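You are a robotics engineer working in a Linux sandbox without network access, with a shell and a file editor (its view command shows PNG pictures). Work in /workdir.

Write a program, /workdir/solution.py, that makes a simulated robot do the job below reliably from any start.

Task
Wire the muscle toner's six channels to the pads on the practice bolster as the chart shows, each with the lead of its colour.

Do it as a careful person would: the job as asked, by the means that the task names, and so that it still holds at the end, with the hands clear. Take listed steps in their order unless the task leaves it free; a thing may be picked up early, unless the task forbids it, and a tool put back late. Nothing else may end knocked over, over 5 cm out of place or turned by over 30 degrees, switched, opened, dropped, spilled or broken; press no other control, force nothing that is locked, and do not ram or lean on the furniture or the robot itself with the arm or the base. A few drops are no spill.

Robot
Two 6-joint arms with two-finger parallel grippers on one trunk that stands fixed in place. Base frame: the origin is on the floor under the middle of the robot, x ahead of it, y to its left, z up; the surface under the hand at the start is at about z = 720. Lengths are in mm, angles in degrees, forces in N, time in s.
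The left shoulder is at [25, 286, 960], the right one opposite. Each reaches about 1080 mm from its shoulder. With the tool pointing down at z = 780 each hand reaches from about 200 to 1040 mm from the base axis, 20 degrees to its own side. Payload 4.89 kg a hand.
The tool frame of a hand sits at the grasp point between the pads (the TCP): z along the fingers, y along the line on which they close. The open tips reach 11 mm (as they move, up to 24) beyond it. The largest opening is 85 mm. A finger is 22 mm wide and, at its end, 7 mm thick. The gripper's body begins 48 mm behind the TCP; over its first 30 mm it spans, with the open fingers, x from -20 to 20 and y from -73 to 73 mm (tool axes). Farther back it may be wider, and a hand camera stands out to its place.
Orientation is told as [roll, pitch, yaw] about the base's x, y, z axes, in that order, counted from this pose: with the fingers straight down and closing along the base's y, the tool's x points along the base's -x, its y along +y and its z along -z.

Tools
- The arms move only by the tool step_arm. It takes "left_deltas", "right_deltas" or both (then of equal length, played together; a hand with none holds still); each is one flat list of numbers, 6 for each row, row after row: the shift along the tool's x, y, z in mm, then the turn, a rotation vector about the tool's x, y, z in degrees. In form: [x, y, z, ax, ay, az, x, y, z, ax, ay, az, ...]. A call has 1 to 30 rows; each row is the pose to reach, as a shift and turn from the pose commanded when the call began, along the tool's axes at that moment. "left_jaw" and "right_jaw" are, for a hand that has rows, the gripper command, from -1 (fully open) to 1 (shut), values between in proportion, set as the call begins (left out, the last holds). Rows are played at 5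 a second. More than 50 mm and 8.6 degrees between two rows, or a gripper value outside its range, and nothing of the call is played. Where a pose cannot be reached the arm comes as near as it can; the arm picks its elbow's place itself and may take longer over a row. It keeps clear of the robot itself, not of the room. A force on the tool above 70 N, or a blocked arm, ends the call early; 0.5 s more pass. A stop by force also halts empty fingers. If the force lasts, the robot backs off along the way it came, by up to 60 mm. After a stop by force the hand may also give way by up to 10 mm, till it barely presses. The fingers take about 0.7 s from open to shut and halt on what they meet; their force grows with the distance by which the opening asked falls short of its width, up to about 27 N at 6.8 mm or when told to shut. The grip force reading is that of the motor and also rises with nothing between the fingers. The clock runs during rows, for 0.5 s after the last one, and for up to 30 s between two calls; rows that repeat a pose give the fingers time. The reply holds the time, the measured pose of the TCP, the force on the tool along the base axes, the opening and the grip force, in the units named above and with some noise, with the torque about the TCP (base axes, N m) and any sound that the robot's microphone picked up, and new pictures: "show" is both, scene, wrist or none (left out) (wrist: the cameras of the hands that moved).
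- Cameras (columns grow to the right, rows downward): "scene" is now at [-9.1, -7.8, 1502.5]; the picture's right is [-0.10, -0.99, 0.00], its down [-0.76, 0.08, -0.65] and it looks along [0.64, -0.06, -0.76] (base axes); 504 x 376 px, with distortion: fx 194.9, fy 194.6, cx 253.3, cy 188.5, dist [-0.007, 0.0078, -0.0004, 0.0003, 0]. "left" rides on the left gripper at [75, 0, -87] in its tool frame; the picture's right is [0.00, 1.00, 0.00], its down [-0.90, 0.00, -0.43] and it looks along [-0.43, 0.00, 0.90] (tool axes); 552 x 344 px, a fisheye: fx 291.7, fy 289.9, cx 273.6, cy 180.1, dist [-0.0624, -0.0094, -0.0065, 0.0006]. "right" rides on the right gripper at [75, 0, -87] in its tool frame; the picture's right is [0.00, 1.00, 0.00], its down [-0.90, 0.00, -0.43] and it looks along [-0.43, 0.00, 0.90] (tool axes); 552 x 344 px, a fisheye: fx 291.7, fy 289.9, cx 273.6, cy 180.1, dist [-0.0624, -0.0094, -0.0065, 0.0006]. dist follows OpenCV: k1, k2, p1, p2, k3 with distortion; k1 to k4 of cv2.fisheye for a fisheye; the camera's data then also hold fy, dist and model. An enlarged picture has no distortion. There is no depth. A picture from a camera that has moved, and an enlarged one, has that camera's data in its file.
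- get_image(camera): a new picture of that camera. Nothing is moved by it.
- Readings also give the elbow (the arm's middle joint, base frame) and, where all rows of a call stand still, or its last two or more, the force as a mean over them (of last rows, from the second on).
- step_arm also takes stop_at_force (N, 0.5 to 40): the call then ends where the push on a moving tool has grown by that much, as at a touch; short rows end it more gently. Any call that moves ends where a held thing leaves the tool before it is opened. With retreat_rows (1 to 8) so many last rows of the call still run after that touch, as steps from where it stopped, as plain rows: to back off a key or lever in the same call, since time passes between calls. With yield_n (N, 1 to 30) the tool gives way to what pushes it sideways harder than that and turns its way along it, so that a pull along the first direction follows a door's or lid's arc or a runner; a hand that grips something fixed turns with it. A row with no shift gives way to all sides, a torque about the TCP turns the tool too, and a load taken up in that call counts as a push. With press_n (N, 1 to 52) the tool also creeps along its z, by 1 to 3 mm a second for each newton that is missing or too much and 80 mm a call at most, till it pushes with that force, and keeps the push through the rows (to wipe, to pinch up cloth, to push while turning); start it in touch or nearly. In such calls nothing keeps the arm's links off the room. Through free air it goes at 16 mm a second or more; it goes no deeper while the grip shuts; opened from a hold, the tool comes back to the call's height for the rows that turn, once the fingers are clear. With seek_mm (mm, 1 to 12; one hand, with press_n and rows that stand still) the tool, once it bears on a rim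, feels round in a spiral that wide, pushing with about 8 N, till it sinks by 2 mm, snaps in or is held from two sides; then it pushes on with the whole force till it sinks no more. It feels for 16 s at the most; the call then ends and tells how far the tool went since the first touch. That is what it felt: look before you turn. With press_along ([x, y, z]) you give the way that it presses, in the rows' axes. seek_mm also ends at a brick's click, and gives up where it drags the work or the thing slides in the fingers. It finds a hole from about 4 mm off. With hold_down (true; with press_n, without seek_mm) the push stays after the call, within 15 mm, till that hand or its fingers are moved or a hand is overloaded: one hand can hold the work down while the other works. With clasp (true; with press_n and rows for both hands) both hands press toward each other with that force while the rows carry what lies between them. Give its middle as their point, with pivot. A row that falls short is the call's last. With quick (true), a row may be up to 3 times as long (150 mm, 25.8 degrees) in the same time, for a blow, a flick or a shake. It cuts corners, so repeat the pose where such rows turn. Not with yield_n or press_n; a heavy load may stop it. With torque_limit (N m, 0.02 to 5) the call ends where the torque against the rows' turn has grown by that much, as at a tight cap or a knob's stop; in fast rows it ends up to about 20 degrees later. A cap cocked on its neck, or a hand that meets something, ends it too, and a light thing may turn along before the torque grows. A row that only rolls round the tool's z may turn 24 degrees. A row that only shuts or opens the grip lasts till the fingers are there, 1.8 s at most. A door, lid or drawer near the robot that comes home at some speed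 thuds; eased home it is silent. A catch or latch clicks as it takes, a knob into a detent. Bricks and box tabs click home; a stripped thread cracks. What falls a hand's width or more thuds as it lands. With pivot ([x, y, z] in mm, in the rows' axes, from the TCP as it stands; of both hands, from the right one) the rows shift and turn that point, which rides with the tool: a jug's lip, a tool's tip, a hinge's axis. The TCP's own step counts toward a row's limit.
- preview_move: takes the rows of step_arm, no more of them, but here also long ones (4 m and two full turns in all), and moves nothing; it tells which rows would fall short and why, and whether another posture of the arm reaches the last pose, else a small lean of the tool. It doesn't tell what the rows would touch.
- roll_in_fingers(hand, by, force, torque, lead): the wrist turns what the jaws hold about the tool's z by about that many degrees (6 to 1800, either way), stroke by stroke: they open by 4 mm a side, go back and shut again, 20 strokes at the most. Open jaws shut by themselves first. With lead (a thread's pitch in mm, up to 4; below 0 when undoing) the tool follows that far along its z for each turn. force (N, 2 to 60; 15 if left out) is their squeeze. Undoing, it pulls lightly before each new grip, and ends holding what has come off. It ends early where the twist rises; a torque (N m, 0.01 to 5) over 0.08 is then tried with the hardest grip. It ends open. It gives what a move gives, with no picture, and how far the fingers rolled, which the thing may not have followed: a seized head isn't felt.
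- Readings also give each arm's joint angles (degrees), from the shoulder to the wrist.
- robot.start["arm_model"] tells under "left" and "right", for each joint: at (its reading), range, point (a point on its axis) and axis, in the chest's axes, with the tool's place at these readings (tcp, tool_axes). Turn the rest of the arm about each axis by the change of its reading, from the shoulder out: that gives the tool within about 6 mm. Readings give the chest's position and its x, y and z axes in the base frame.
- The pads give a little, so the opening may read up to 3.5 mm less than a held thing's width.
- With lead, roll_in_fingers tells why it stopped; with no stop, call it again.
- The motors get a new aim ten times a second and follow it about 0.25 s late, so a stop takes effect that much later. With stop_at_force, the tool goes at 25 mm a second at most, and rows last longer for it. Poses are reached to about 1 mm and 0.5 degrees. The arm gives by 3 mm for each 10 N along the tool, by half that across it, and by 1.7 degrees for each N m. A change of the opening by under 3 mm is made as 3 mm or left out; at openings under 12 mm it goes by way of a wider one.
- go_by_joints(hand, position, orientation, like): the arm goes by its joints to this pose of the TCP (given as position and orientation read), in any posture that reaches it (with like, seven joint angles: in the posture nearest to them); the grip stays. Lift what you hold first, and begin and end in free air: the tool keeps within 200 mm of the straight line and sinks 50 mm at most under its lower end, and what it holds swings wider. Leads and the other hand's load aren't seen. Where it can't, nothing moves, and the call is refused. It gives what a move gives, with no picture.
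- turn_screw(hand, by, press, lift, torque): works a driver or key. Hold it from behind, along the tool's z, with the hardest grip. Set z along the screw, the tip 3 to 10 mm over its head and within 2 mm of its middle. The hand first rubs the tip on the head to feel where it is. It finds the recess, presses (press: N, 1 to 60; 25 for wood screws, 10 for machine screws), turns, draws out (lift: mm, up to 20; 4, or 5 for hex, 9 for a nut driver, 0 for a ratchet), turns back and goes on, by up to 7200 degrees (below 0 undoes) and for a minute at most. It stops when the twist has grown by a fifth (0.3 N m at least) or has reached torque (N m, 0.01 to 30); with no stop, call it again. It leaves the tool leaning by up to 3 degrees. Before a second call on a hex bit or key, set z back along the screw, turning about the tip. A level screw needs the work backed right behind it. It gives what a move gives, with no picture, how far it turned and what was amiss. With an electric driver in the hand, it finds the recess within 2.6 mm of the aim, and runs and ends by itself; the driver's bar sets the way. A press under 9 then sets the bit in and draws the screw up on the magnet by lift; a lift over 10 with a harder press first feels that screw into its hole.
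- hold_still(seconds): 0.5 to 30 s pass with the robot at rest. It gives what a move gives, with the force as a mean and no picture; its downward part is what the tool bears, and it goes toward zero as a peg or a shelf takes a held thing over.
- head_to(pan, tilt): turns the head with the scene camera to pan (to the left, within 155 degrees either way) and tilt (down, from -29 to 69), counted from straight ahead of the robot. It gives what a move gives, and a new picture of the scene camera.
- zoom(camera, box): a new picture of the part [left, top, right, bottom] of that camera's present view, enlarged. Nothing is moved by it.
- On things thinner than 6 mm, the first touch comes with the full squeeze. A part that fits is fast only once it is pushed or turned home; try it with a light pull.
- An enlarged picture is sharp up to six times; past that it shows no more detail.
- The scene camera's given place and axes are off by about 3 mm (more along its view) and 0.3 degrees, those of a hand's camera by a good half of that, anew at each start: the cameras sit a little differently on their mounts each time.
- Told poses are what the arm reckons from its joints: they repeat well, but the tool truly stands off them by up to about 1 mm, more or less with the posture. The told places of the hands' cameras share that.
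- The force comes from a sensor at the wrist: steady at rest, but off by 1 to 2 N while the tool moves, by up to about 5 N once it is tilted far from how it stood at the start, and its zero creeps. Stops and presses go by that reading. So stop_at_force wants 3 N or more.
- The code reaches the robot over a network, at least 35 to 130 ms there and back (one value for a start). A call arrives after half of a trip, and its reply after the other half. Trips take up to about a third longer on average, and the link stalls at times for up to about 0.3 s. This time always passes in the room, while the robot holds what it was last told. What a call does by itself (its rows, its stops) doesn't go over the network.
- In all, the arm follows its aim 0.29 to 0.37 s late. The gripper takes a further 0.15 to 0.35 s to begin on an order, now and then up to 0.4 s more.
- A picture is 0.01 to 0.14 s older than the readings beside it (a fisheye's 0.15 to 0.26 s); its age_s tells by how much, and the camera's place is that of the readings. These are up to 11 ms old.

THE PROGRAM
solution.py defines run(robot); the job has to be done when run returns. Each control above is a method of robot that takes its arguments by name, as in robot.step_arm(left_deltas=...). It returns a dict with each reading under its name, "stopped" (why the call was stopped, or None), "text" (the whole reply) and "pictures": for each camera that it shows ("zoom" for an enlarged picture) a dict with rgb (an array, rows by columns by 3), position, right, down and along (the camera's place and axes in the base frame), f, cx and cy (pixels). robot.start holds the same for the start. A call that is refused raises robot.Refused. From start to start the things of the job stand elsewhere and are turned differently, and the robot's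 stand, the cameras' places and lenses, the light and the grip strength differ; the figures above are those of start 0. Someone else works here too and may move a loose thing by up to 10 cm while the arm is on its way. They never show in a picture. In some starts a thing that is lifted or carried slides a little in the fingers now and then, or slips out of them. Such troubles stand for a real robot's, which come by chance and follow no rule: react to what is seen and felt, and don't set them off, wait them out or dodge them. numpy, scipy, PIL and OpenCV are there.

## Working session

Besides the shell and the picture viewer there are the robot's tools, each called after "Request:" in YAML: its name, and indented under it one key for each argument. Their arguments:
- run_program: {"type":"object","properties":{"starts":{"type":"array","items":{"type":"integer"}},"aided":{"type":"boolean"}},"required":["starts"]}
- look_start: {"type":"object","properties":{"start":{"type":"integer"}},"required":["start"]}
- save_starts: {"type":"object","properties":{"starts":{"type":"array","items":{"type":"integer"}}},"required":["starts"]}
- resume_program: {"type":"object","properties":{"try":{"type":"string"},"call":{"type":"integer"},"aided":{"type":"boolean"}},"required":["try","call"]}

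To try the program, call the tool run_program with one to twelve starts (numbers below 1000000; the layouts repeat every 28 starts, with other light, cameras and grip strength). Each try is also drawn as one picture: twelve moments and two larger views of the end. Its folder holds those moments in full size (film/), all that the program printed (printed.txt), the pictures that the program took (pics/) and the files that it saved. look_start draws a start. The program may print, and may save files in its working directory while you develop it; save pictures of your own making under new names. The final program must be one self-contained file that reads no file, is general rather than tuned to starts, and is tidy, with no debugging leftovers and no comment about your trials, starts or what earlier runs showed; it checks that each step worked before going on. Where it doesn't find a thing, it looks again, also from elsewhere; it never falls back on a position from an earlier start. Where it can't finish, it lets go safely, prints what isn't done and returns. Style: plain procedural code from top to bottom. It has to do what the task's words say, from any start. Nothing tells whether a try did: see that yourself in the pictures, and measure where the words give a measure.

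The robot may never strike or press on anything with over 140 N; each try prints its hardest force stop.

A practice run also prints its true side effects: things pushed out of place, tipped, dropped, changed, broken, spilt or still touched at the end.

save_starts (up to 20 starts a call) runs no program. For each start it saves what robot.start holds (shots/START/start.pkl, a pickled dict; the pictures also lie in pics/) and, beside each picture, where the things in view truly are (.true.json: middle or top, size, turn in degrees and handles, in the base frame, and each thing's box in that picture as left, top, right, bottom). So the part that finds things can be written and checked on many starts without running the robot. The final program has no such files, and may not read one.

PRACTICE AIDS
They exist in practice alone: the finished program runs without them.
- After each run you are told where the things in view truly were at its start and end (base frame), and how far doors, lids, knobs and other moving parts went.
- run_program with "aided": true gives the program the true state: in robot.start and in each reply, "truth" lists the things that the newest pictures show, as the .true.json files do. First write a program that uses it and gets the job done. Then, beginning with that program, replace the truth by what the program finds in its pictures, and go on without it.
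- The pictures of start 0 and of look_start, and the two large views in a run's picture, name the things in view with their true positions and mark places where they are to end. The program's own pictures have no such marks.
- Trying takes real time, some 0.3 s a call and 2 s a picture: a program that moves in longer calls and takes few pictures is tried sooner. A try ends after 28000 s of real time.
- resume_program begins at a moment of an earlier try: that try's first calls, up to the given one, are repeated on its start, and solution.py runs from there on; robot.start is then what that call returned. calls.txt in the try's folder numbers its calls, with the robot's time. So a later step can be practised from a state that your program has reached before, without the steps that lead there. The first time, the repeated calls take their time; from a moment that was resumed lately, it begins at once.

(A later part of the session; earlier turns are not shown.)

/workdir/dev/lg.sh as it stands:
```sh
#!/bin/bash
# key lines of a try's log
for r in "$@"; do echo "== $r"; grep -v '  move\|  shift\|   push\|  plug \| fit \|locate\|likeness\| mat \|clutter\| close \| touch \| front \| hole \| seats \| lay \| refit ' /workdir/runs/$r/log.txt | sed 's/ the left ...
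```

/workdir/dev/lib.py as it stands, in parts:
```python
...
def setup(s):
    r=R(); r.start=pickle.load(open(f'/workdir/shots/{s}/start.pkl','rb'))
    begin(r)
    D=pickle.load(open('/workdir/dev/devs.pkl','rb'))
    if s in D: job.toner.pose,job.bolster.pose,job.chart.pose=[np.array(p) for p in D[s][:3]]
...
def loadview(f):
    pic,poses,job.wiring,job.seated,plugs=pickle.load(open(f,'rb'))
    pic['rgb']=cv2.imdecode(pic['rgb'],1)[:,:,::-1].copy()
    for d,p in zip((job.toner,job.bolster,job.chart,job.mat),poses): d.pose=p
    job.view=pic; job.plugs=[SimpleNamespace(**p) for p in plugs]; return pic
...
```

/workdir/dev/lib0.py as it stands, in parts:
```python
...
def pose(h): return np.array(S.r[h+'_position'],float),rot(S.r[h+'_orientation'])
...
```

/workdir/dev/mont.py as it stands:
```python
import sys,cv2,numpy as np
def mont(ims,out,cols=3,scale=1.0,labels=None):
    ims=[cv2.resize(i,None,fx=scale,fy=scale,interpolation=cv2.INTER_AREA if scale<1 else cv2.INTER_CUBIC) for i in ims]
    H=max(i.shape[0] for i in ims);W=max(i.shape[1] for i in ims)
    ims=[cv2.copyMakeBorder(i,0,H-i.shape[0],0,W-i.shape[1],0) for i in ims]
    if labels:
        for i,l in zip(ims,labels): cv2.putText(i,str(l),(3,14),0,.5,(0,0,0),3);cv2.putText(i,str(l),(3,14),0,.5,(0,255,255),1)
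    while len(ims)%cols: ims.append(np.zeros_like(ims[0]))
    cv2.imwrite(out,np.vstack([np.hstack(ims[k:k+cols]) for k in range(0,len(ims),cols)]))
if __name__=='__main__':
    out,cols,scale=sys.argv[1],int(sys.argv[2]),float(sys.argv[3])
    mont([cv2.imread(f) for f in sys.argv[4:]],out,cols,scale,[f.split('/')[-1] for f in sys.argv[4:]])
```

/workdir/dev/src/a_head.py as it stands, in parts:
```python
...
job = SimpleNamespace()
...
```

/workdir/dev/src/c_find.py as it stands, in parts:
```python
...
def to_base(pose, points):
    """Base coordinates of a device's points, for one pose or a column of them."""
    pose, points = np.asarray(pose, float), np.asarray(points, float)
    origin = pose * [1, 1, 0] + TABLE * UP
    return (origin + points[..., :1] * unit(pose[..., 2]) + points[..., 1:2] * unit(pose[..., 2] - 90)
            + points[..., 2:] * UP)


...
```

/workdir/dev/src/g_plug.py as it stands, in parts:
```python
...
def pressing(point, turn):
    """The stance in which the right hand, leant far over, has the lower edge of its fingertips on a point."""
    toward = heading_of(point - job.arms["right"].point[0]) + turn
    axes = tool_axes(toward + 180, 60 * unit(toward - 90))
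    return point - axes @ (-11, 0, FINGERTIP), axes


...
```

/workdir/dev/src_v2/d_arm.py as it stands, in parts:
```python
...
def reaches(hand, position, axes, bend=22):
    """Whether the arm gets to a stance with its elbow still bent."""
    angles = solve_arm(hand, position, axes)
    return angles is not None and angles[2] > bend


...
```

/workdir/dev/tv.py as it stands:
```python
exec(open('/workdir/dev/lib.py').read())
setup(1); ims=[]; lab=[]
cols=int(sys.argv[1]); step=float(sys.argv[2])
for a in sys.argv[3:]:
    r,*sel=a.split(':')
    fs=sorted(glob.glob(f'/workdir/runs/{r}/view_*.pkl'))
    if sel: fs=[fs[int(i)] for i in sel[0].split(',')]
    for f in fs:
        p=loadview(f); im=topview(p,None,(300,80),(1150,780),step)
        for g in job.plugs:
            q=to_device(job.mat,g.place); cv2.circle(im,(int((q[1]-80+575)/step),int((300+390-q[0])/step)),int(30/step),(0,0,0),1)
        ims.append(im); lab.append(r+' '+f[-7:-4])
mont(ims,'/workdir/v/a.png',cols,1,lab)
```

View /workdir/v/a.png

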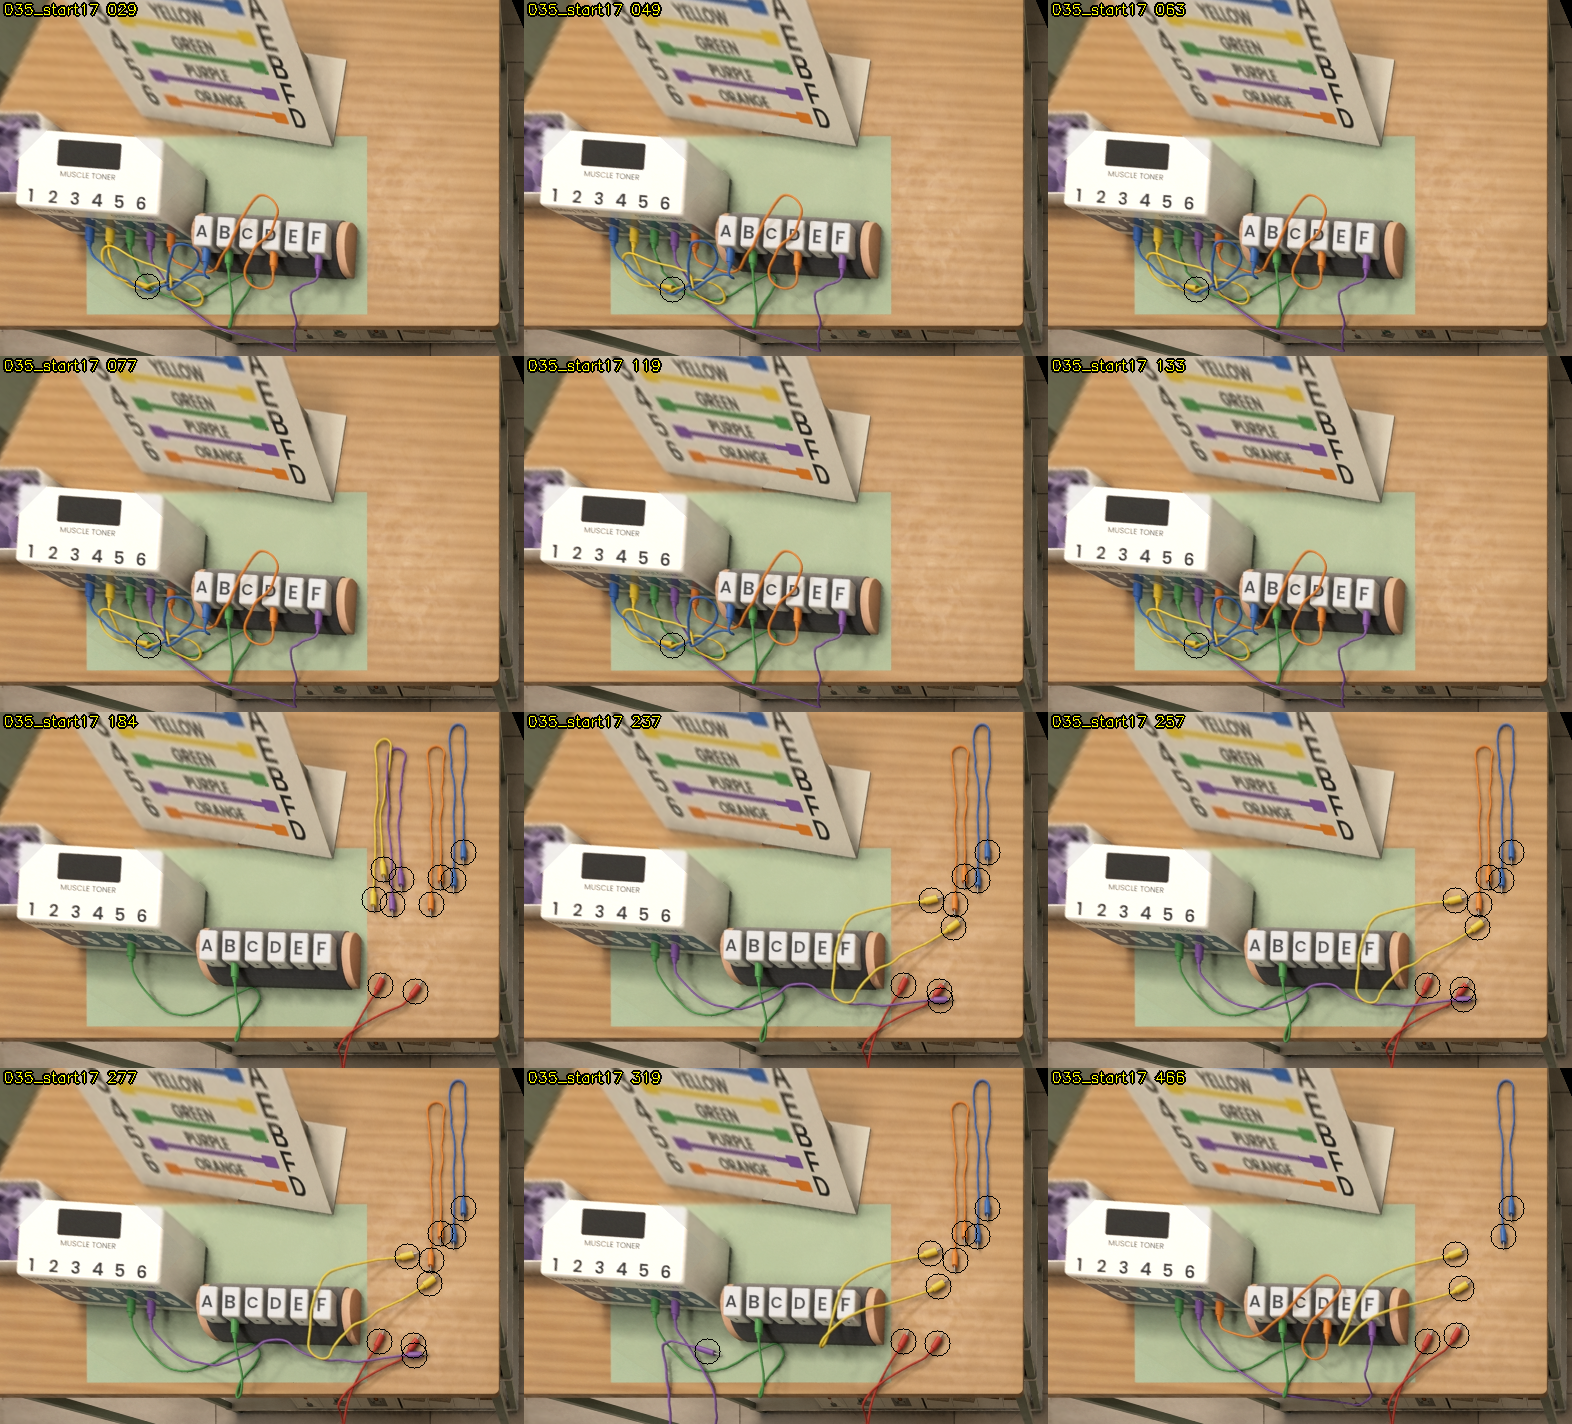

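```bash
cd /workdir; sed -i "s|fs=sorted(glob.glob(f'/workdir/runs/{r}/view_\*.pkl'))|fs=sorted(glob.glob(f'/workdir/runs/{r}/view_*.pkl'),key=lambda f:int(f.split('_')[-1][:-4]))|; s|f\[-7:-4\]|f.split('_')[-1][:-4]|" dev/tv.py; sed -i 's/(300,80),(1150,780)/(150,80),(1150,560)/; s/300+390-q/150+280-q/' dev/tv.py; python dev/tv.py 3 2.1 035_start17:12,13,14,15,16,19,20,21,22,23,24,25; sed -n '/^[0-9]*#51[0-9] /p;/^[0-9]*#52[0-9] /p' runs/035_start17/log.txt | cut -c1-200; sed -n '/^[0-9]*#73[0-9] /p;/^[0-9]*#74[0-9] /p' runs/035_start17/log.txt | cut -c1-160
```

```text
1003#510   move left [488.0, -47.0, 809.0] off [-0.3, -0.1, 0.1] [0.0, -0.0, -152.0] F [0.2, 0.6, 0.8] w 20.8 j7 -116.8 
1003#511 close yellow [495.1, -35.8, -140.0, 8.5] [560.9, 23.7, 44.0, 5.1]
1003#511 clutter [9.6, 13.8, 16.7, 17.8, 17.8]
1005#512   move left [504.0, -29.0, 764.0] off [0.5, 0.1, 0.0] [0.0, 0.0, -140.0] F [-0.1, 0.1, 0.8] w 20.8 j7 -106.9 
1006#513   move left [504.0, -29.0, 750.0] off [0.2, 0.1, 0.5] [0.0, 0.0, -140.0] F [0.1, 0.4, 0.8] w 20.8 j7 -106.9 
1008#514   shift left [0.0, 0.0, 0.0] at [503.8, -28.6, 750.1] F [0.2, 0.3, 0.8] w 16.0 
1009#515   shift left [-0.0, -0.0, -12.1] at [503.9, -28.9, 748.2] F [0.1, 0.5, 1.3] w 15.6 stopped in row 3 (left hand): the force on the tool changed by as much as was asked; the commanded pose now 
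1010#516   shift left [0.0, 0.0, 1.5] at [504.0, -29.0, 749.2] F [0.3, 0.6, 0.2] w 16.0 
1012#517   shift left [0.0, 0.0, 0.0] at [504.0, -29.0, 749.2] F [0.5, 0.4, 0.3] w 12.0 
1012#517 PICK left yellow along -11.0 raised 4.2 width 12.0 offset [-11.2, -0.0, 23.2]
1014#518   move left [504.0, -29.0, 779.0] off [-0.2, 0.1, -0.2] [0.0, 0.0, -140.0] F [0.3, 0.7, -0.1] w 12.0 j7 -106.9 
1019#519   move left [870.0, 314.0, 878.0] off [-297.1, -277.7, -80.2] [0.0, 0.0, -140.0] F [0.4, 0.9, 0.2] w 12.0 j7 -115.2 stopped in row 4 (left hand): the force on the tool changed by as much as w
1021#520   shift left [-14.2, -13.5, -3.9] at [558.7, 22.7, 793.7] F [0.4, 0.7, 0.7] w 12.0 
1021#520 TROUBLE yellow the left hand was held up on its way
1022#522   shift left [23.0, 19.3, 0.0] at [577.0, 39.0, 793.3] F [-12.8, -6.2, 1.8] w 12.0 
1023#523   shift left [0.0, 0.0, 70.0] at [577.5, 40.6, 794.7] F [0.2, 0.8, 0.5] w 12.0 stopped in row 1 (left hand): the force on the tool changed by as much as was asked; the commanded pose now li
1024#524   move left [870.0, 315.0, 878.0] off [-291.3, -274.1, -83.1] [-0.0, -1.0, -140.0] F [-0.8, 0.3, 0.1] w 12.0 j7 -116.3 stopped in row 1 (left hand): the force on the tool changed by as much a
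1026#525   shift left [-0.9, -0.1, -0.4] at [577.6, 40.7, 794.3] F [0.4, 0.3, 0.4] w 12.0 
1027#526   shift left [-0.0, -0.0, -41.2] at [576.3, 41.0, 788.5] F [-2.3, 0.8, 2.0] w 12.0 stopped in row 1 (left hand): the force on the tool changed by as much as was asked; the commanded pose now 
1029#527   shift left [0.0, 0.0, 0.0] at [576.6, 41.2, 788.6] F [-2.8, 1.5, 0.8] w 23.6 
1030#528   shift left [1.3, 0.1, 85.0] at [579.0, 41.1, 873.8] F [0.0, 0.4, 0.0] w 23.6 
1034#529   move left [430.0, 440.0, 980.0] off [0.0, -0.2, -1.0] [-0.0, -0.0, -45.0] F [0.3, 0.3, 0.1] w 24.0 j7 -69.6 
1392#730   shift left [1.7, 0.3, -0.9] at [1034.5, 353.4, 773.1] F [-2.4, 7.3, -1.8] w 12.0 
1393#731   shift left [-0.3, 1.6, -0.5] at [1034.4, 353.6, 773.1] F [-14.0, 7.5, 7.2] w 12.0 
1396#732   shift left [0.0, 0.0, 0.0] at [1034.2, 353.4, 772.9] F [-0.7, -0.1, 1.6] w 18.0 
1397#733   move left [1013.0, 376.0, 770.0] off [0.4, -1.5, 0.5] [30.0, 0.0, -48.0] F [-0.3, -0.9, 1.3] w 18.0 j7 -53.0 
1400#734   shift left [0.0, 0.0, 0.0] at [1014.3, 375.8, 770.9] F [0.8, 3.0, 2.0] w 2.4 
1400#734 HOME toner -107.5 0.0 w 2.4 2,-3,1/8.1
1401#735   shift left [0.0, 0.0, 0.0] at [1013.6, 373.8, 770.2] F [0.0, 0.0, 1.1] w 18.4 
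1403#736   move left [1028.0, 362.0, 773.0] off [0.5, 0.3, -0.0] [20.0, -0.0, -49.0] F [-0.5, 0.2, 0.6] w 18.4 j7 -51.8 
1405#737   shift left [0.0, 0.0, 0.0] at [1029.6, 363.3, 773.7] F [2.8, 2.8, 2.4] w 12.4 
1405#737 TROUBLE red the red plug did not snap into the toner
1406#739   shift left [-19.9, 22.5, 0.0] at [1008.4, 384.8, 773.3] F [-0.1, -0.4, 1.1] w 12.4 
1410#740   shift left [0.0, 0.0, 70.0] at [1008.4, 384.7, 843.1] F [-0.5, -0.2, 0.5] w 12.0 
1411#741   shift right [0.0, 0.0, 45.0] at [951.9, 173.9, 842.1] F [0.1, -0.4, -0.1] w 9.6 
1412#742   shift right [-71.3, -63.3, 89.8] at [880.6, 110.5, 932.2] F [0.0, -0.2, 0.0] w 9.6 
1417#743   move right [400.0, -560.0, 980.0] off [1.8, 0.0, 2.1] [-0.0, 0.0, -160.0] F [0.1, 0.6, 0.6] w 9.6 j7 115.9 
1446#744   move left [500.0, -64.0, 873.0] off [-2.0, 1.0, 1.9] [0.0, -0.0, -138.0] F [0.0, 0.3, 0.3] w 12.0 j7 -101.6 
1447#745   move left [500.0, -64.0, 760.0] off [-0.6, 0.6, 0.4] [0.0, -0.0, -138.0] F [-0.2, 0.1, 1.3] w 12.0 j7 -101.6 
1449#746   shift left [-0.0, -0.0, -20.0] at [500.0, -63.7, 745.0] F [0.4, 0.1, 0.8] w 12.0 stopped in row 4 (left hand): the force on the tool changed by as mu
1451#747   shift left [0.0, 0.0, 0.0] at [499.9, -63.8, 745.0] F [-0.1, 0.1, 0.9] w 24.0 
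1452#748   shift left [0.2, -0.6, 85.0] at [499.5, -64.0, 830.2] F [0.4, 0.5, 0.8] w 24.0 
1454#749   shift left [0.0, 0.0, 0.0] at [499.6, -64.0, 830.3] F [-0.2, 0.4, 0.6] w 24.0 
```

View /workdir/v/a.png

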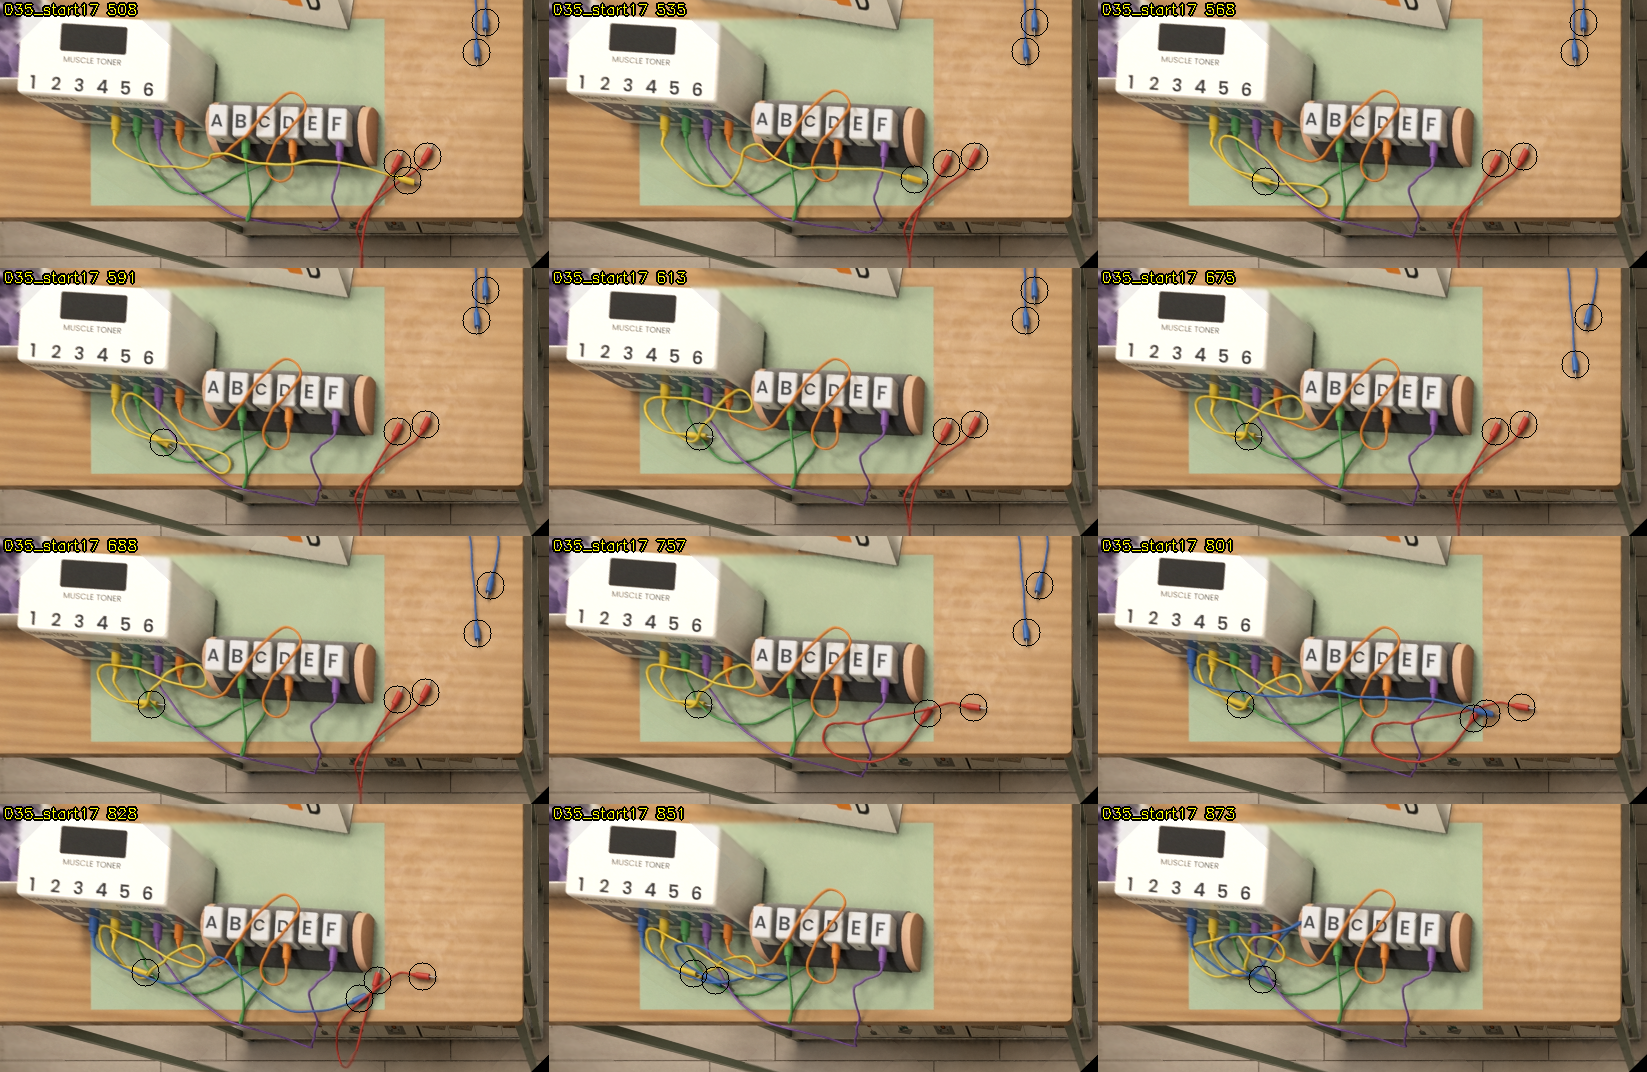

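```bash
cd /workdir; python - <<'P'
import glob,re
for r in sorted(glob.glob('runs/035_*')):
    out=[]
    for l in open(r+'/log.txt'):
        w=l.split()
        if len(w)>1 and w[1]=='HOME':
            P=[(float(x.split(',')[0]),float(x.split('/')[1])) for x in w[7:]]
            out.append('%s%d%s:%d%s'%('' if float(w[6])>10 else '^',round(float(w[3])/(43 if w[2]=='toner' else 46)+3.5),w[2][0],max(p[0] for p in P),'' if w[4]=='1.0' else '!(%.0f)'%P[-1][1]))
    print(r[5:],' '.join(out))
P
grep -h "HOME toner -107.5" runs/035*/log.txt runs/034*/log.txt | cut -c1-170; dev/lg.sh 035_start12 035_start13 035_start15 | grep -v "START\|GRIP pin [789]\|raised 0.[0-9] width 12\|HOME.* 1.0 w 1" | cut -c1-220; grep -h "70 N" runs/035*/log.txt | cut -c1-130
```

```text
035_start11 2t:18 1b:16 4t:20 2b:1 5t:33!(9) ^5t:18 6b:21 6t:28 4b:3 1t:0 3b:25 3t:2 5b:25
035_start12 4t:28 2b:17 5t:15 6b:22 2t:1 1b:17 1t:24!(20) ^1t:24 3b:12 3t:23 5b:19 6t:24 4b:11
035_start13 4t:14 2b:3 5t:21 6b:14 1t:19 3b:16!(8) ^3b:1!(6) 3t:1 5b:10 2t:20 6t:26 4b:20 1b:13 3b:13
035_start14 4t:15
035_start15 3t:13 5b:16 6t:17 4b:29 4t:14 2b:2 2t:17 1b:21 5t:13 1t:12 6b:12 3b:9
035_start16 
035_start17 4t:36!(13) ^4t:15 2b:25 1t:25!(18) ^1t:-1!(7) 5t:38 6b:38!(6) ^6b:20 6t:15 4b:23 3t:1 1t:28!(18) ^1t:2!(8) 2t:2 1b:18
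035_start18 5t:12 6b:14 1t:2 3b:24 3t:15 5b:14 4t:12 2b:24 2t:22 1b:27 6t:17 4b:13
856#417 HOME toner -107.5 1.0 w 12.6 0,-3,-1/13.4
684#322 HOME toner -107.5 0.0 w 12.0 1,-2,-1/8.9 8,2,2/8.9 16,3,3/10.9 19,6,1/12.5 21,2,2/12.9 24,-1,-0/16.1 22,-2,0/20.1
700#334 HOME toner -107.5 1.0 w 3.2 0,-7,3/9.4 9,-3,3/9.4 12,-1,2/9.5 20,1,3/9.6 24,-0,2/10.0 22,-3,1/13.9 21,-3,1/16.3
478#225 HOME toner -107.5 1.0 w 12.5 4,1,2/7.7 7,2,1/7.7 15,4,3/7.8 19,4,2/8.2 15,2,0/12.0
886#457 HOME toner -107.5 1.0 w 12.0 1,-2,-1/8.2 8,2,0/8.3 11,3,2/10.3 12,3,0/12.5
299#154 HOME toner -107.5 0.0 w 12.4 1,-2,-1/7.4 9,2,-0/7.4 14,3,1/7.5 23,6,3/7.9 25,1,-1/12.9 25,3,-1/17.7
309#161 HOME toner -107.5 0.0 w 2.8 -1,-6,1/7.4
1389#727 HOME toner -107.5 0.0 w 12.0 1,-3,-0/7.7 7,2,1/7.7 15,5,2/8.0 19,4,3/8.6 25,5,-0/12.6 20,1,-0/15.6 28,4,4/17.6
1400#734 HOME toner -107.5 0.0 w 2.4 2,-3,1/8.1
274#134 HOME toner -107.5 1.0 w 12.0 2,-1,-0/13.6
== 035_start12
219 GRIP pin 10.5 tilt -5.43
322 HOME toner -107.5 0.0 w 12.0 1,-2,-1/8.9 8,2,2/8.9 16,3,3/10.9 19,6,1/12.5 21,2,2/12.9 24,-1,-0/16.1 22,-2,0/20.1
334 HOME toner -107.5 1.0 w 3.2 0,-7,3/9.4 9,-3,3/9.4 12,-1,2/9.5 20,1,3/9.6 24,-0,2/10.0 22,-3,1/13.9 21,-3,1/16.3
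== 035_start13
254 GRIP pin 0.5 tilt 32.0
270 HOME bolster -23.0 0.0 w 12.1 1,1,1/5.5 7,0,2/5.5 15,2,-1/6.3 16,2,1/8.2
274 HOME bolster -23.0 0.0 w 2.7 1,1,-0/6.5
277 TROUBLE red the red plug did not snap into the bolster
306 PICK left red along 1.0 raised 4.2 width 12.5
329 PICK left red along -5.0 raised 4.2 width 12.5
352 PICK left red along 0.0 raised 4.4 width 3.1
353 DRAWOUT red end 71.99 tether 402.02 hold [-97.8, -298.5, 6.0] spot [-75.3, -348.1, 0.0]
499 IN THE WAY orange
520 GRIP pin 4.1 tilt 12.86
646 PICK left red along 0.0 raised 3.8 width 3.1
647 DRAWOUT red end 40.04 tether 449.94 hold [-39.2, -384.2, 6.0] spot [-79.8, -383.5, 0.0]
649 TROUBLE red the left hand was held up on its way
672 PICK left red along -5.0 raised 4.0 width 12.5
== 035_start15
166 GRIP pin 4.5 tilt 11.71
348 GRIP pin 4.3 tilt 12.29
423 IN THE WAY red
478 PICK left red along -5.0 raised 4.22 width 12.0
544 PICK left red along -5.0 raised 8.0 width 0.0
544 TROUBLE red the red lead did not come between the fingers
564 PICK left red along 1.0 raised 3.7 width 12.5
588 DRAWOUT red end 24.88 tether 527.95 hold [-117.5, 85.2, 6.0] spot [-116.5, 84.9, 0.0]
1138#560   shift right [0.0, 0.0, 0.0] at [678.1, -18.0, 808.3] F [-5.1, -2.6, 7.4] w 9.9 stopped in row 3 (right hand): the force
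888#429   shift right [0.0, 0.0, 0.0] at [606.4, -12.7, 808.7] F [2.5, -5.5, 5.4] w 10.1 stopped in row 7 (right hand): the force 
1464#707   shift right [0.0, 0.0, 0.0] at [607.3, -13.1, 809.0] F [1.4, -8.9, 6.7] w 10.1 stopped in row 6 (right hand): the force
```

```bash
cd /workdir; ls runs/035_start13/view* runs/035_start15/view* | sed 's/.*view_//; s/.pkl//' | tr '\n' ' '; python dev/tv.py 3 2.1 035_start13:5,6,7,8,9,14,15 035_start15:10,11,12,13,14; sed -n '/^[0-9]*#2[67][0-9] /p' runs/035_start13/log.txt | cut -c1-150
```

```text
012 058 096 147 190 237 297 320 343 365 408 450 499 548 593 636 663 686 728 012 058 101 149 197 244 284 331 377 423 469 492 535 555 578 600 642 546#260   move left [667.0, 151.0, 783.0] off [0.2, 0.1, -0.4] [0.0, -0.0, -48.0] F [0.1, -0.2, 0.0] w 12.1 j7 -36.0 
546#262 hole -0.4 -2.4 contrast 0.63
549#263   move left [662.0, 157.0, 781.0] off [0.7, -0.5, -0.1] [-0.0, -32.0, -49.0] F [0.7, 0.9, -0.1] w 12.1 j7 -40.4 
550#264   shift left [1.8, -1.7, 0.1] at [663.8, 155.0, 780.9] F [0.9, 1.3, -0.2] w 12.1 
551#265   shift left [0.7, -0.5, 0.5] at [665.0, 153.7, 781.7] F [0.4, 1.0, 0.4] w 12.1 
552#266   shift left [-0.5, 0.8, -0.3] at [664.4, 154.6, 781.4] F [0.7, 0.3, 0.6] w 12.1 
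556#267   shift left [0.0, 0.0, 0.0] at [673.9, 144.7, 781.5] F [-0.8, 0.5, 0.6] w 12.1 the left tool went since the first touch: [3.6, -4.0, 0.2] | s
556#267 START red bolster depth 5.54 u -0.5 z 0.02 snap 0.0 the left tool went since the first touch: [3.6, -4.0, 0.2] | stopped in row 2 (left hand):
558#268   shift left [1.5, -2.0, 0.1] at [673.8, 144.7, 781.6] F [-4.4, 6.3, 1.4] w 12.1 
559#269   shift left [1.6, -1.9, 0.2] at [674.0, 143.7, 781.6] F [-10.2, 10.7, -1.0] w 12.1 
560#270   shift left [1.5, -2.0, -0.1] at [675.2, 142.2, 781.8] F [-11.2, 11.7, 1.1] w 12.1 
560#270 HOME bolster -23.0 0.0 w 12.1 1,1,1/5.5 7,0,2/5.5 15,2,-1/6.3 16,2,1/8.2
561#271   shift left [-2.4, 2.2, 0.2] at [675.2, 142.2, 781.8] F [-1.7, 6.4, -2.2] w 12.1 
563#272   shift left [0.0, 0.0, 0.0] at [674.9, 141.3, 781.3] F [-3.2, 2.1, -1.3] w 17.6 
565#273   move left [658.0, 163.0, 792.0] off [0.8, -0.6, 0.3] [-0.0, -0.0, -49.0] F [0.1, -0.1, -0.1] w 17.6 j7 -37.3 
567#274   shift left [0.0, 0.0, 0.0] at [658.5, 162.4, 791.7] F [-1.3, 0.1, -0.4] w 2.7 
567#274 HOME bolster -23.0 0.0 w 2.7 1,1,-0/6.5
570#275   shift left [0.0, 0.0, 0.0] at [658.8, 162.3, 791.6] F [0.1, -0.5, -0.6] w 17.9 
571#276   move left [671.0, 148.0, 794.0] off [-0.4, -0.1, -0.1] [-0.0, 0.0, -49.0] F [-0.6, -0.3, -0.6] w 17.9 j7 -36.2 
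573#277   shift left [0.0, 0.0, 0.0] at [670.9, 147.6, 794.3] F [-0.5, 0.5, -0.9] w 12.5 
573#277 TROUBLE red the red plug did not snap into the bolster
574#279   shift left [-19.8, 22.5, 0.0] at [651.3, 170.6, 793.9] F [-0.1, -0.7, -0.2] w 12.5 
```

View /workdir/v/a.png

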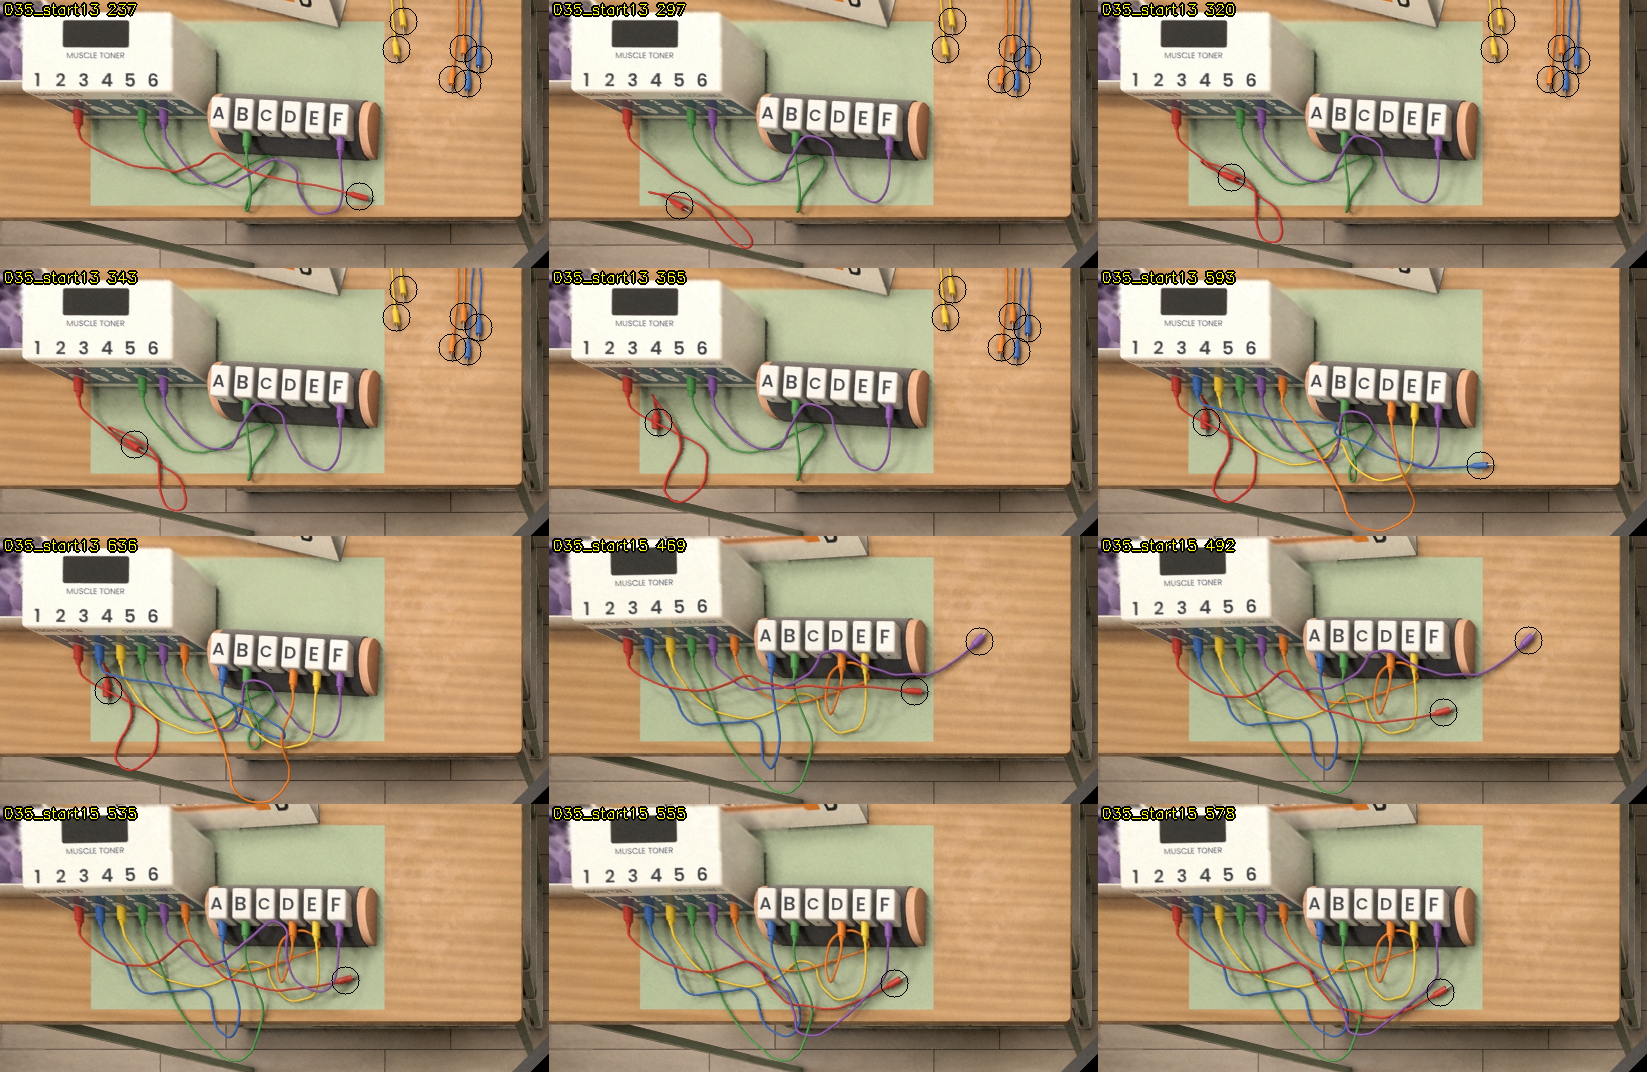

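```bash
cd /workdir; cat dev/exp_base.py dev/e10.py; python - <<'P'
exec(open('dev/lib.py').read())
for s in (11,12,13,15,16,17,18):
    try: setup(s)
    except Exception as e: print(s,'no shot'); continue
    f=sorted(glob.glob(f'runs/035_start{s}/view_*.pkl'),key=lambda f:int(f.split('_')[-1][:-4]))[2]; loadview(f)
    out=[]
    for inw in (40,65,100,125):
        u=next((u for u in range(0,200,3) if any(reaches('right',*pressing(to_base(job.toner.pose,(inw,u,93)),t),15) for t in (20,8))),None)
        out.append(u)
    print(s,job.toner.pose.round(),out)
P
grep -n "DRAW\|fit toner" runs/035_start16/log.txt | cut -c1-140; sed -n '/^[0-9]*#1[3-9] /p;/^[0-9]*#2[0-9] /p;/^[0-9]*#3[0-4] /p' runs/035_start16/log.txt | grep -v "plug\|fit"| cut -c1-150
```

```text
def resume(robot, folder, callno):
    import pickle
    begin_ = dict(robot.start)
    job.robot, job.now = robot, robot.start
    job.toner, job.bolster, job.chart, job.mat = toner_model(), bolster_model(), chart_model(), mat_model()
    state = pickle.loads(STATE)
    for k, v in state.items():
        if k in ("toner", "bolster", "chart", "mat"):
            getattr(job, k).pose = v
        else:
            setattr(job, k, v)
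    job.failures = dict.fromkeys(LEADS, 0)
    CALLS[0] = callno
    call("hold_still", seconds=0.5)
def run(robot):
    resume(robot, "", CALLNO)
    try:
        plug_in(job.bolster)
    except Trouble as t:
        note("TROUBLE", str(t))
    picture("scene")
11 [977. 346. -45.] [111, 117, 123, 126]
12 [970. 350. -46.] [108, 111, 117, 120]
13 [933. 299. -45.] [48, 51, 57, 63]
15 [949. 278. -44.] [48, 54, 60, 69]
16 [947. 403. -39.] [129, 135, 144, 150]
17 [963. 273. -47.] [54, 57, 63, 69]
18 [925. 400. -49.] [102, 102, 102, 105]
8:6#12 fit toner [964.8, 420.4, -43.8] by [0.3, 0.0, 0.1] score 0.49
12:6#12 DRAW 32.0
21:48#26 fit toner [950.1, 403.5, -39.9] by [-14.7, -16.9, 3.9] score 0.53
25:48#26 DRAW 10.0
34:74#40 fit toner [946.6, 402.6, -38.6] by [-3.4, -0.9, 1.3] score 0.54
70:128#59 refit toner [940.1, 392.8, -38.2] by [-6.5, -9.8, 0.4] score 0.43 0.43
32#13   move left [1029.0, 574.0, 891.0] off [0.4, -1.4, 0.9] [20.0, -52.0, -54.0] F [-0.1, -0.7, -0.3] w 0.0 j7 -54.7 
34#14   move left [1094.0, 539.0, 845.0] off [-0.2, -0.1, -0.1] [20.0, -52.0, -54.0] F [-0.2, -1.0, 0.1] w 0.0 j7 -50.7 
37#15   move left [1094.0, 539.0, 810.0] off [-0.7, -0.1, -0.6] [20.0, -52.0, -54.0] F [0.5, -0.7, 0.2] w 0.0 j7 -50.7 
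39#16   shift left [-38.1, -39.7, 0.0] at [1075.3, 520.2, 809.7] F [0.4, -0.4, -0.3] w 0.0 stopped in row 8 (left hand): the force on the tool changed
41#17   shift left [-25.6, -26.7, 0.0] at [1055.5, 507.7, 814.5] F [0.2, -0.8, -0.3] w 0.0 stopped in row 9 (left hand): the force on the tool changed
42#18   shift left [10.4, 10.8, 0.0] at [1065.7, 518.6, 814.7] F [-0.1, -1.7, -0.6] w 0.0 
44#19   shift left [-64.6, 35.5, 81.6] at [1001.3, 554.3, 895.2] F [0.1, -0.5, -0.9] w 0.0 
48#20   move left [430.0, 440.0, 980.0] off [-0.4, 0.9, 0.4] [0.0, -0.0, -45.0] F [0.3, 0.2, -1.3] w 0.0 j7 -69.5 
48#26 seats []
48#26 DRAW 10.0
60#27   move left [1004.0, 562.0, 891.0] off [-0.5, -2.0, -3.7] [20.0, -52.0, -50.0] F [-0.4, -1.0, -0.3] w 0.0 j7 -50.5 
61#28   move left [1071.0, 531.0, 845.0] off [-0.1, -0.1, 1.1] [21.0, -52.0, -50.0] F [-0.6, -0.6, -0.5] w 0.0 j7 -46.7 
64#29   move left [1071.0, 531.0, 810.0] off [0.3, 0.2, -0.3] [20.0, -53.0, -50.0] F [-0.1, -1.6, 0.2] w 0.0 j7 -46.4 
66#30   shift left [-35.3, -42.2, 0.0] at [1053.7, 510.1, 810.5] F [0.2, -0.5, 0.2] w 0.0 stopped in row 8 (left hand): the force on the tool changed 
68#31   shift left [-9.6, -11.5, 0.0] at [1047.9, 511.5, 810.7] F [18.7, 26.0, 1.3] w 0.0 
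70#32   shift left [9.6, 11.5, 0.0] at [1052.5, 510.0, 811.3] F [-3.9, 0.2, 2.3] w 0.0 
71#33   shift left [-66.9, 31.0, 81.6] at [986.9, 540.0, 890.9] F [0.8, -1.6, -0.9] w 0.0 
74#34   move left [430.0, 440.0, 980.0] off [-0.1, 1.3, 1.0] [0.0, -0.0, -45.0] F [0.1, -0.3, -0.4] w 0.0 j7 -69.6 
```

```bash
cd /workdir; grep "fit toner" runs/035_start17/log.txt | awk -F'by' '{split($2,a,/[][, ]+/); if (a[2]^2+a[3]^2>2) print}' | cut -c1-120; echo; grep "fit toner" runs/035_start12/log.txt | awk -F'by' '{split($2,a,/[][, ]+/); if (a[2]^2+a[3]^2>2) print}' | cut -c1-120;  sed -n '/^[0-9]*#1[3-6][0-9] /p' runs/035_start17/log.txt | grep -v "plug\|fit"| cut -c1-135; ls runs/035_start17/film
```

```text
67#30 refit toner [960.9, 275.8, -46.4] by [1.8, 2.2, -0.2] score 0.47 0.47
133#71 fit toner [963.8, 272.9, -47.5] by [2.8, -2.8, -1.1] score 0.45
266#135 refit toner [964.7, 274.4, -47.5] by [1.2, 1.5, -0.0] score 0.46 0.46
368#184 fit toner [966.9, 272.6, -48.4] by [2.2, -1.9, -0.8] score 0.44
423#203 refit toner [968.6, 274.8, -48.5] by [1.8, 2.2, -0.1] score 0.46 0.46
475#237 fit toner [967.4, 272.3, -48.5] by [-1.2, -2.5, 0.0] score 0.43
771#393 refit toner [969.6, 274.9, -48.8] by [2.2, 2.2, -0.2] score 0.41 0.41
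816#421 fit toner [967.8, 272.4, -48.5] by [-1.9, -2.5, 0.2] score 0.43
950#484 refit toner [968.9, 273.9, -48.5] by [1.5, 1.5, -0.1] score 0.44 0.44
991#508 fit toner [967.7, 272.3, -48.5] by [-1.2, -1.6, 0.0] score 0.42
1353#706 refit toner [969.2, 274.1, -48.8] by [1.5, 1.5, -0.3] score 0.41 0.41
1458#757 fit toner [970.1, 272.2, -49.3] by [0.9, -1.9, -0.6] score 0.41
1513#776 refit toner [971.9, 274.2, -49.4] by [1.8, 2.0, -0.1] score 0.42 0.42
1552#801 fit toner [970.3, 272.1, -49.3] by [-1.6, -2.2, 0.1] score 0.4

74#31 refit toner [960.9, 346.1, -45.9] by [-8.2, -4.0, -0.2] score 0.37 0.37
131#64 fit toner [969.4, 350.2, -45.7] by [8.4, 4.1, 0.2] score 0.43
268#126 refit toner [961.9, 346.7, -46.0] by [-7.8, -3.5, -0.3] score 0.37 0.37
315#153 fit toner [969.4, 350.1, -45.7] by [7.5, 3.4, 0.3] score 0.42
457#216 refit toner [959.7, 345.1, -45.8] by [-9.8, -5.0, -0.0] score 0.37 0.37
505#241 fit toner [972.8, 349.8, -46.9] by [13.1, 4.7, -1.2] score 0.4
642#303 refit toner [962.3, 344.8, -46.7] by [-10.5, -5.0, 0.2] score 0.4 0.4
718#349 fit toner [981.7, 348.2, -50.0] by [19.4, 3.4, -3.2] score 0.35
851#411 refit toner [970.9, 343.2, -50.3] by [-10.8, -5.0, -0.3] score 0.37 0.37
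899#442 fit toner [981.9, 348.2, -50.1] by [10.9, 5.0, 0.2] score 0.35
1027#505 refit toner [975.5, 345.1, -50.1] by [-7.0, -3.5, 0.0] score 0.34 0.33
1084#538 fit toner [981.8, 348.2, -50.0] by [6.2, 3.1, 0.1] score 0.35
249#130   move left [517.0, -40.0, 1388.0] off [-0.4, -0.3, 0.5] [-15.0, -1.0, 42.0] F [-0.5, 0.2, -0.8] w 12.4 j7 74.8 
254#131   move left [526.0, -34.0, 1357.0] off [0.2, 0.5, 0.3] [-10.0, -1.0, 43.0] F [-1.0, 0.5, 0.0] w 12.4 j7 74.6 
257#132   move left [627.0, 62.0, 1299.0] off [0.2, -0.3, 0.1] [-5.0, -2.0, 42.0] F [-1.0, 0.3, -0.1] w 12.4 j7 62.7 
263#133   move left [981.0, 404.0, 865.0] off [-0.9, -0.9, -0.0] [-3.0, -3.0, 43.0] F [-0.5, 0.6, -0.3] w 12.4 j7 35.0 
266#134   move left [937.0, 322.0, 853.0] off [-0.2, 0.2, -0.7] [25.0, 0.0, -48.0] F [-0.5, 0.1, 0.2] w 12.4 j7 -48.0 
270#136   move left [975.0, 359.0, 805.0] off [-0.5, -0.3, -0.3] [25.0, -0.0, -47.0] F [-1.0, -0.2, 0.3] w 12.4 j7 -50.4 
270#138 front 0.2 -0.5 score 0.55
270#138 GRIP pin 8.1 tilt 0.0 offset [-5.1, -0.5, 19.1]
274#139   move right [877.0, 108.0, 940.0] off [-1.2, 0.6, 0.7] [0.0, 60.0, -138.0] F [-0.7, -0.3, 0.4] w 10.0 j7 168.9 
276#140   move right [948.0, 172.0, 850.0] off [1.3, 0.2, 0.2] [0.0, 60.0, -138.0] F [0.0, -0.6, 0.4] w 10.0 j7 170.1 
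278#141   shift right [-0.0, -0.0, -28.0] at [949.2, 171.4, 833.6] F [-0.2, -0.9, 1.3] w 10.0 stopped in row 6 (right hand): the force 
278#141 touch [1.0, -0.1, -0.9]
280#142   shift right [0.0, 0.0, 0.0] at [949.3, 170.8, 833.5] F [-9.0, -4.3, 29.7] w 10.4 
282#143   shift right [0.0, 0.0, 0.0] at [949.0, 170.6, 833.2] F [-13.7, -9.9, 49.4] w 10.4 
285#144   move left [1011.0, 372.0, 774.0] off [0.3, -0.6, 0.3] [25.0, 0.0, -47.0] F [-0.5, -0.1, 0.5] w 12.4 j7 -51.3 
285#146 hole -0.8 0.0 contrast 0.69
288#147   shift left [1.7, -0.4, -0.3] at [1014.1, 372.6, 771.0] F [-0.8, -0.1, 0.6] w 12.4 
288#148   shift left [-1.5, -1.4, 2.5] at [1012.3, 370.8, 773.3] F [-1.0, 0.2, 0.1] w 12.4 
294#149   shift left [0.0, 0.0, 0.0] at [1023.3, 358.9, 774.8] F [0.0, 2.0, -0.1] w 12.4 the left tool went since the first touch: [3.3
294#149 START red toner depth 7.4 u 0.25 z 1.08 snap 0.0 the left tool went since the first touch: [3.3, -4.5, 1.2] | stopped in row 2 
295#150   shift left [1.9, -1.7, -0.1] at [1023.5, 359.0, 775.0] F [-8.1, 4.6, 0.3] w 12.4 
296#151   shift left [1.4, -2.1, -0.0] at [1023.6, 358.8, 775.1] F [-12.0, 8.2, 1.4] w 12.4 
297#152   shift left [1.4, -2.1, 0.1] at [1024.0, 358.5, 774.9] F [-20.9, 12.6, 3.5] w 12.4 
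298#153   shift left [1.0, -2.5, 0.4] at [1028.1, 356.3, 774.2] F [-18.0, 17.4, -0.8] w 12.4 
299#154   shift left [1.6, -2.0, -0.2] at [1032.6, 354.4, 773.9] F [-19.4, 16.7, -0.7] w 12.4 
299#154 HOME toner -107.5 0.0 w 12.4 1,-2,-1/7.4 9,2,-0/7.4 14,3,1/7.5 23,6,3/7.9 25,1,-1/12.9 25,3,-1/17.7
300#155   shift left [-3.8, 3.4, -0.2] at [1030.4, 355.0, 774.2] F [2.3, 15.8, 4.0] w 12.0 
301#156   shift left [0.6, 3.2, 0.7] at [1030.0, 355.6, 774.3] F [15.0, -0.1, -5.5] w 12.0 
302#157   shift left [3.1, 0.0, -1.2] at [1030.4, 355.8, 774.0] F [7.0, -1.4, -10.1] w 12.0 
304#158   shift left [1.5, -0.3, -2.1] at [1032.0, 355.4, 773.8] F [-7.5, 6.1, 1.3] w 12.0 
305#159   shift left [0.0, 0.0, 0.0] at [1033.5, 356.3, 774.1] F [-17.4, 8.0, 4.8] w 18.4 
307#160   move left [1008.0, 378.0, 771.0] off [-1.3, -1.6, -1.3] [25.0, 1.0, -46.0] F [-0.4, -0.1, 0.0] w 18.0 j7 -50.5 
309#161   shift left [0.0, 0.0, 0.0] at [1008.6, 377.2, 770.4] F [4.5, 3.6, 1.3] w 2.8 
309#161 HOME toner -107.5 0.0 w 2.8 -1,-6,1/7.4
311#162   shift left [0.0, 0.0, 0.0] at [1006.4, 375.5, 769.0] F [-0.8, -0.2, 0.3] w 18.0 
313#163   move left [1022.0, 363.0, 773.0] off [0.2, -0.6, 0.5] [20.0, 0.0, -47.0] F [-0.7, 2.3, 0.8] w 18.4 j7 -50.2 
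315#164   shift left [0.0, 0.0, 0.0] at [1024.1, 364.9, 774.1] F [3.7, 3.0, 1.8] w 12.0 
316#166   shift left [-20.4, 22.0, 0.0] at [1002.1, 385.7, 773.6] F [-0.6, -0.1, 0.0] w 12.4 
320#167   shift left [0.0, 0.0, 70.0] at [1002.2, 385.1, 843.0] F [-0.7, 0.1, -0.7] w 12.4 
321#168   shift right [0.0, 0.0, 45.0] at [951.2, 173.2, 841.9] F [-0.2, -0.4, -0.3] w 10.0 
322#169   shift right [-71.2, -63.6, 89.7] at [880.9, 109.5, 931.4] F [-0.3, -0.3, -0.1] w 10.0 
00_0s.png
01_182s.png
02_696s.png
03_1099s.png
04_1374s.png
05_1594s.png
06_1856s.png
07_2002s.png
08_2043s.png
09_2068s.png
10_2109s.png
11_2130s.png
```

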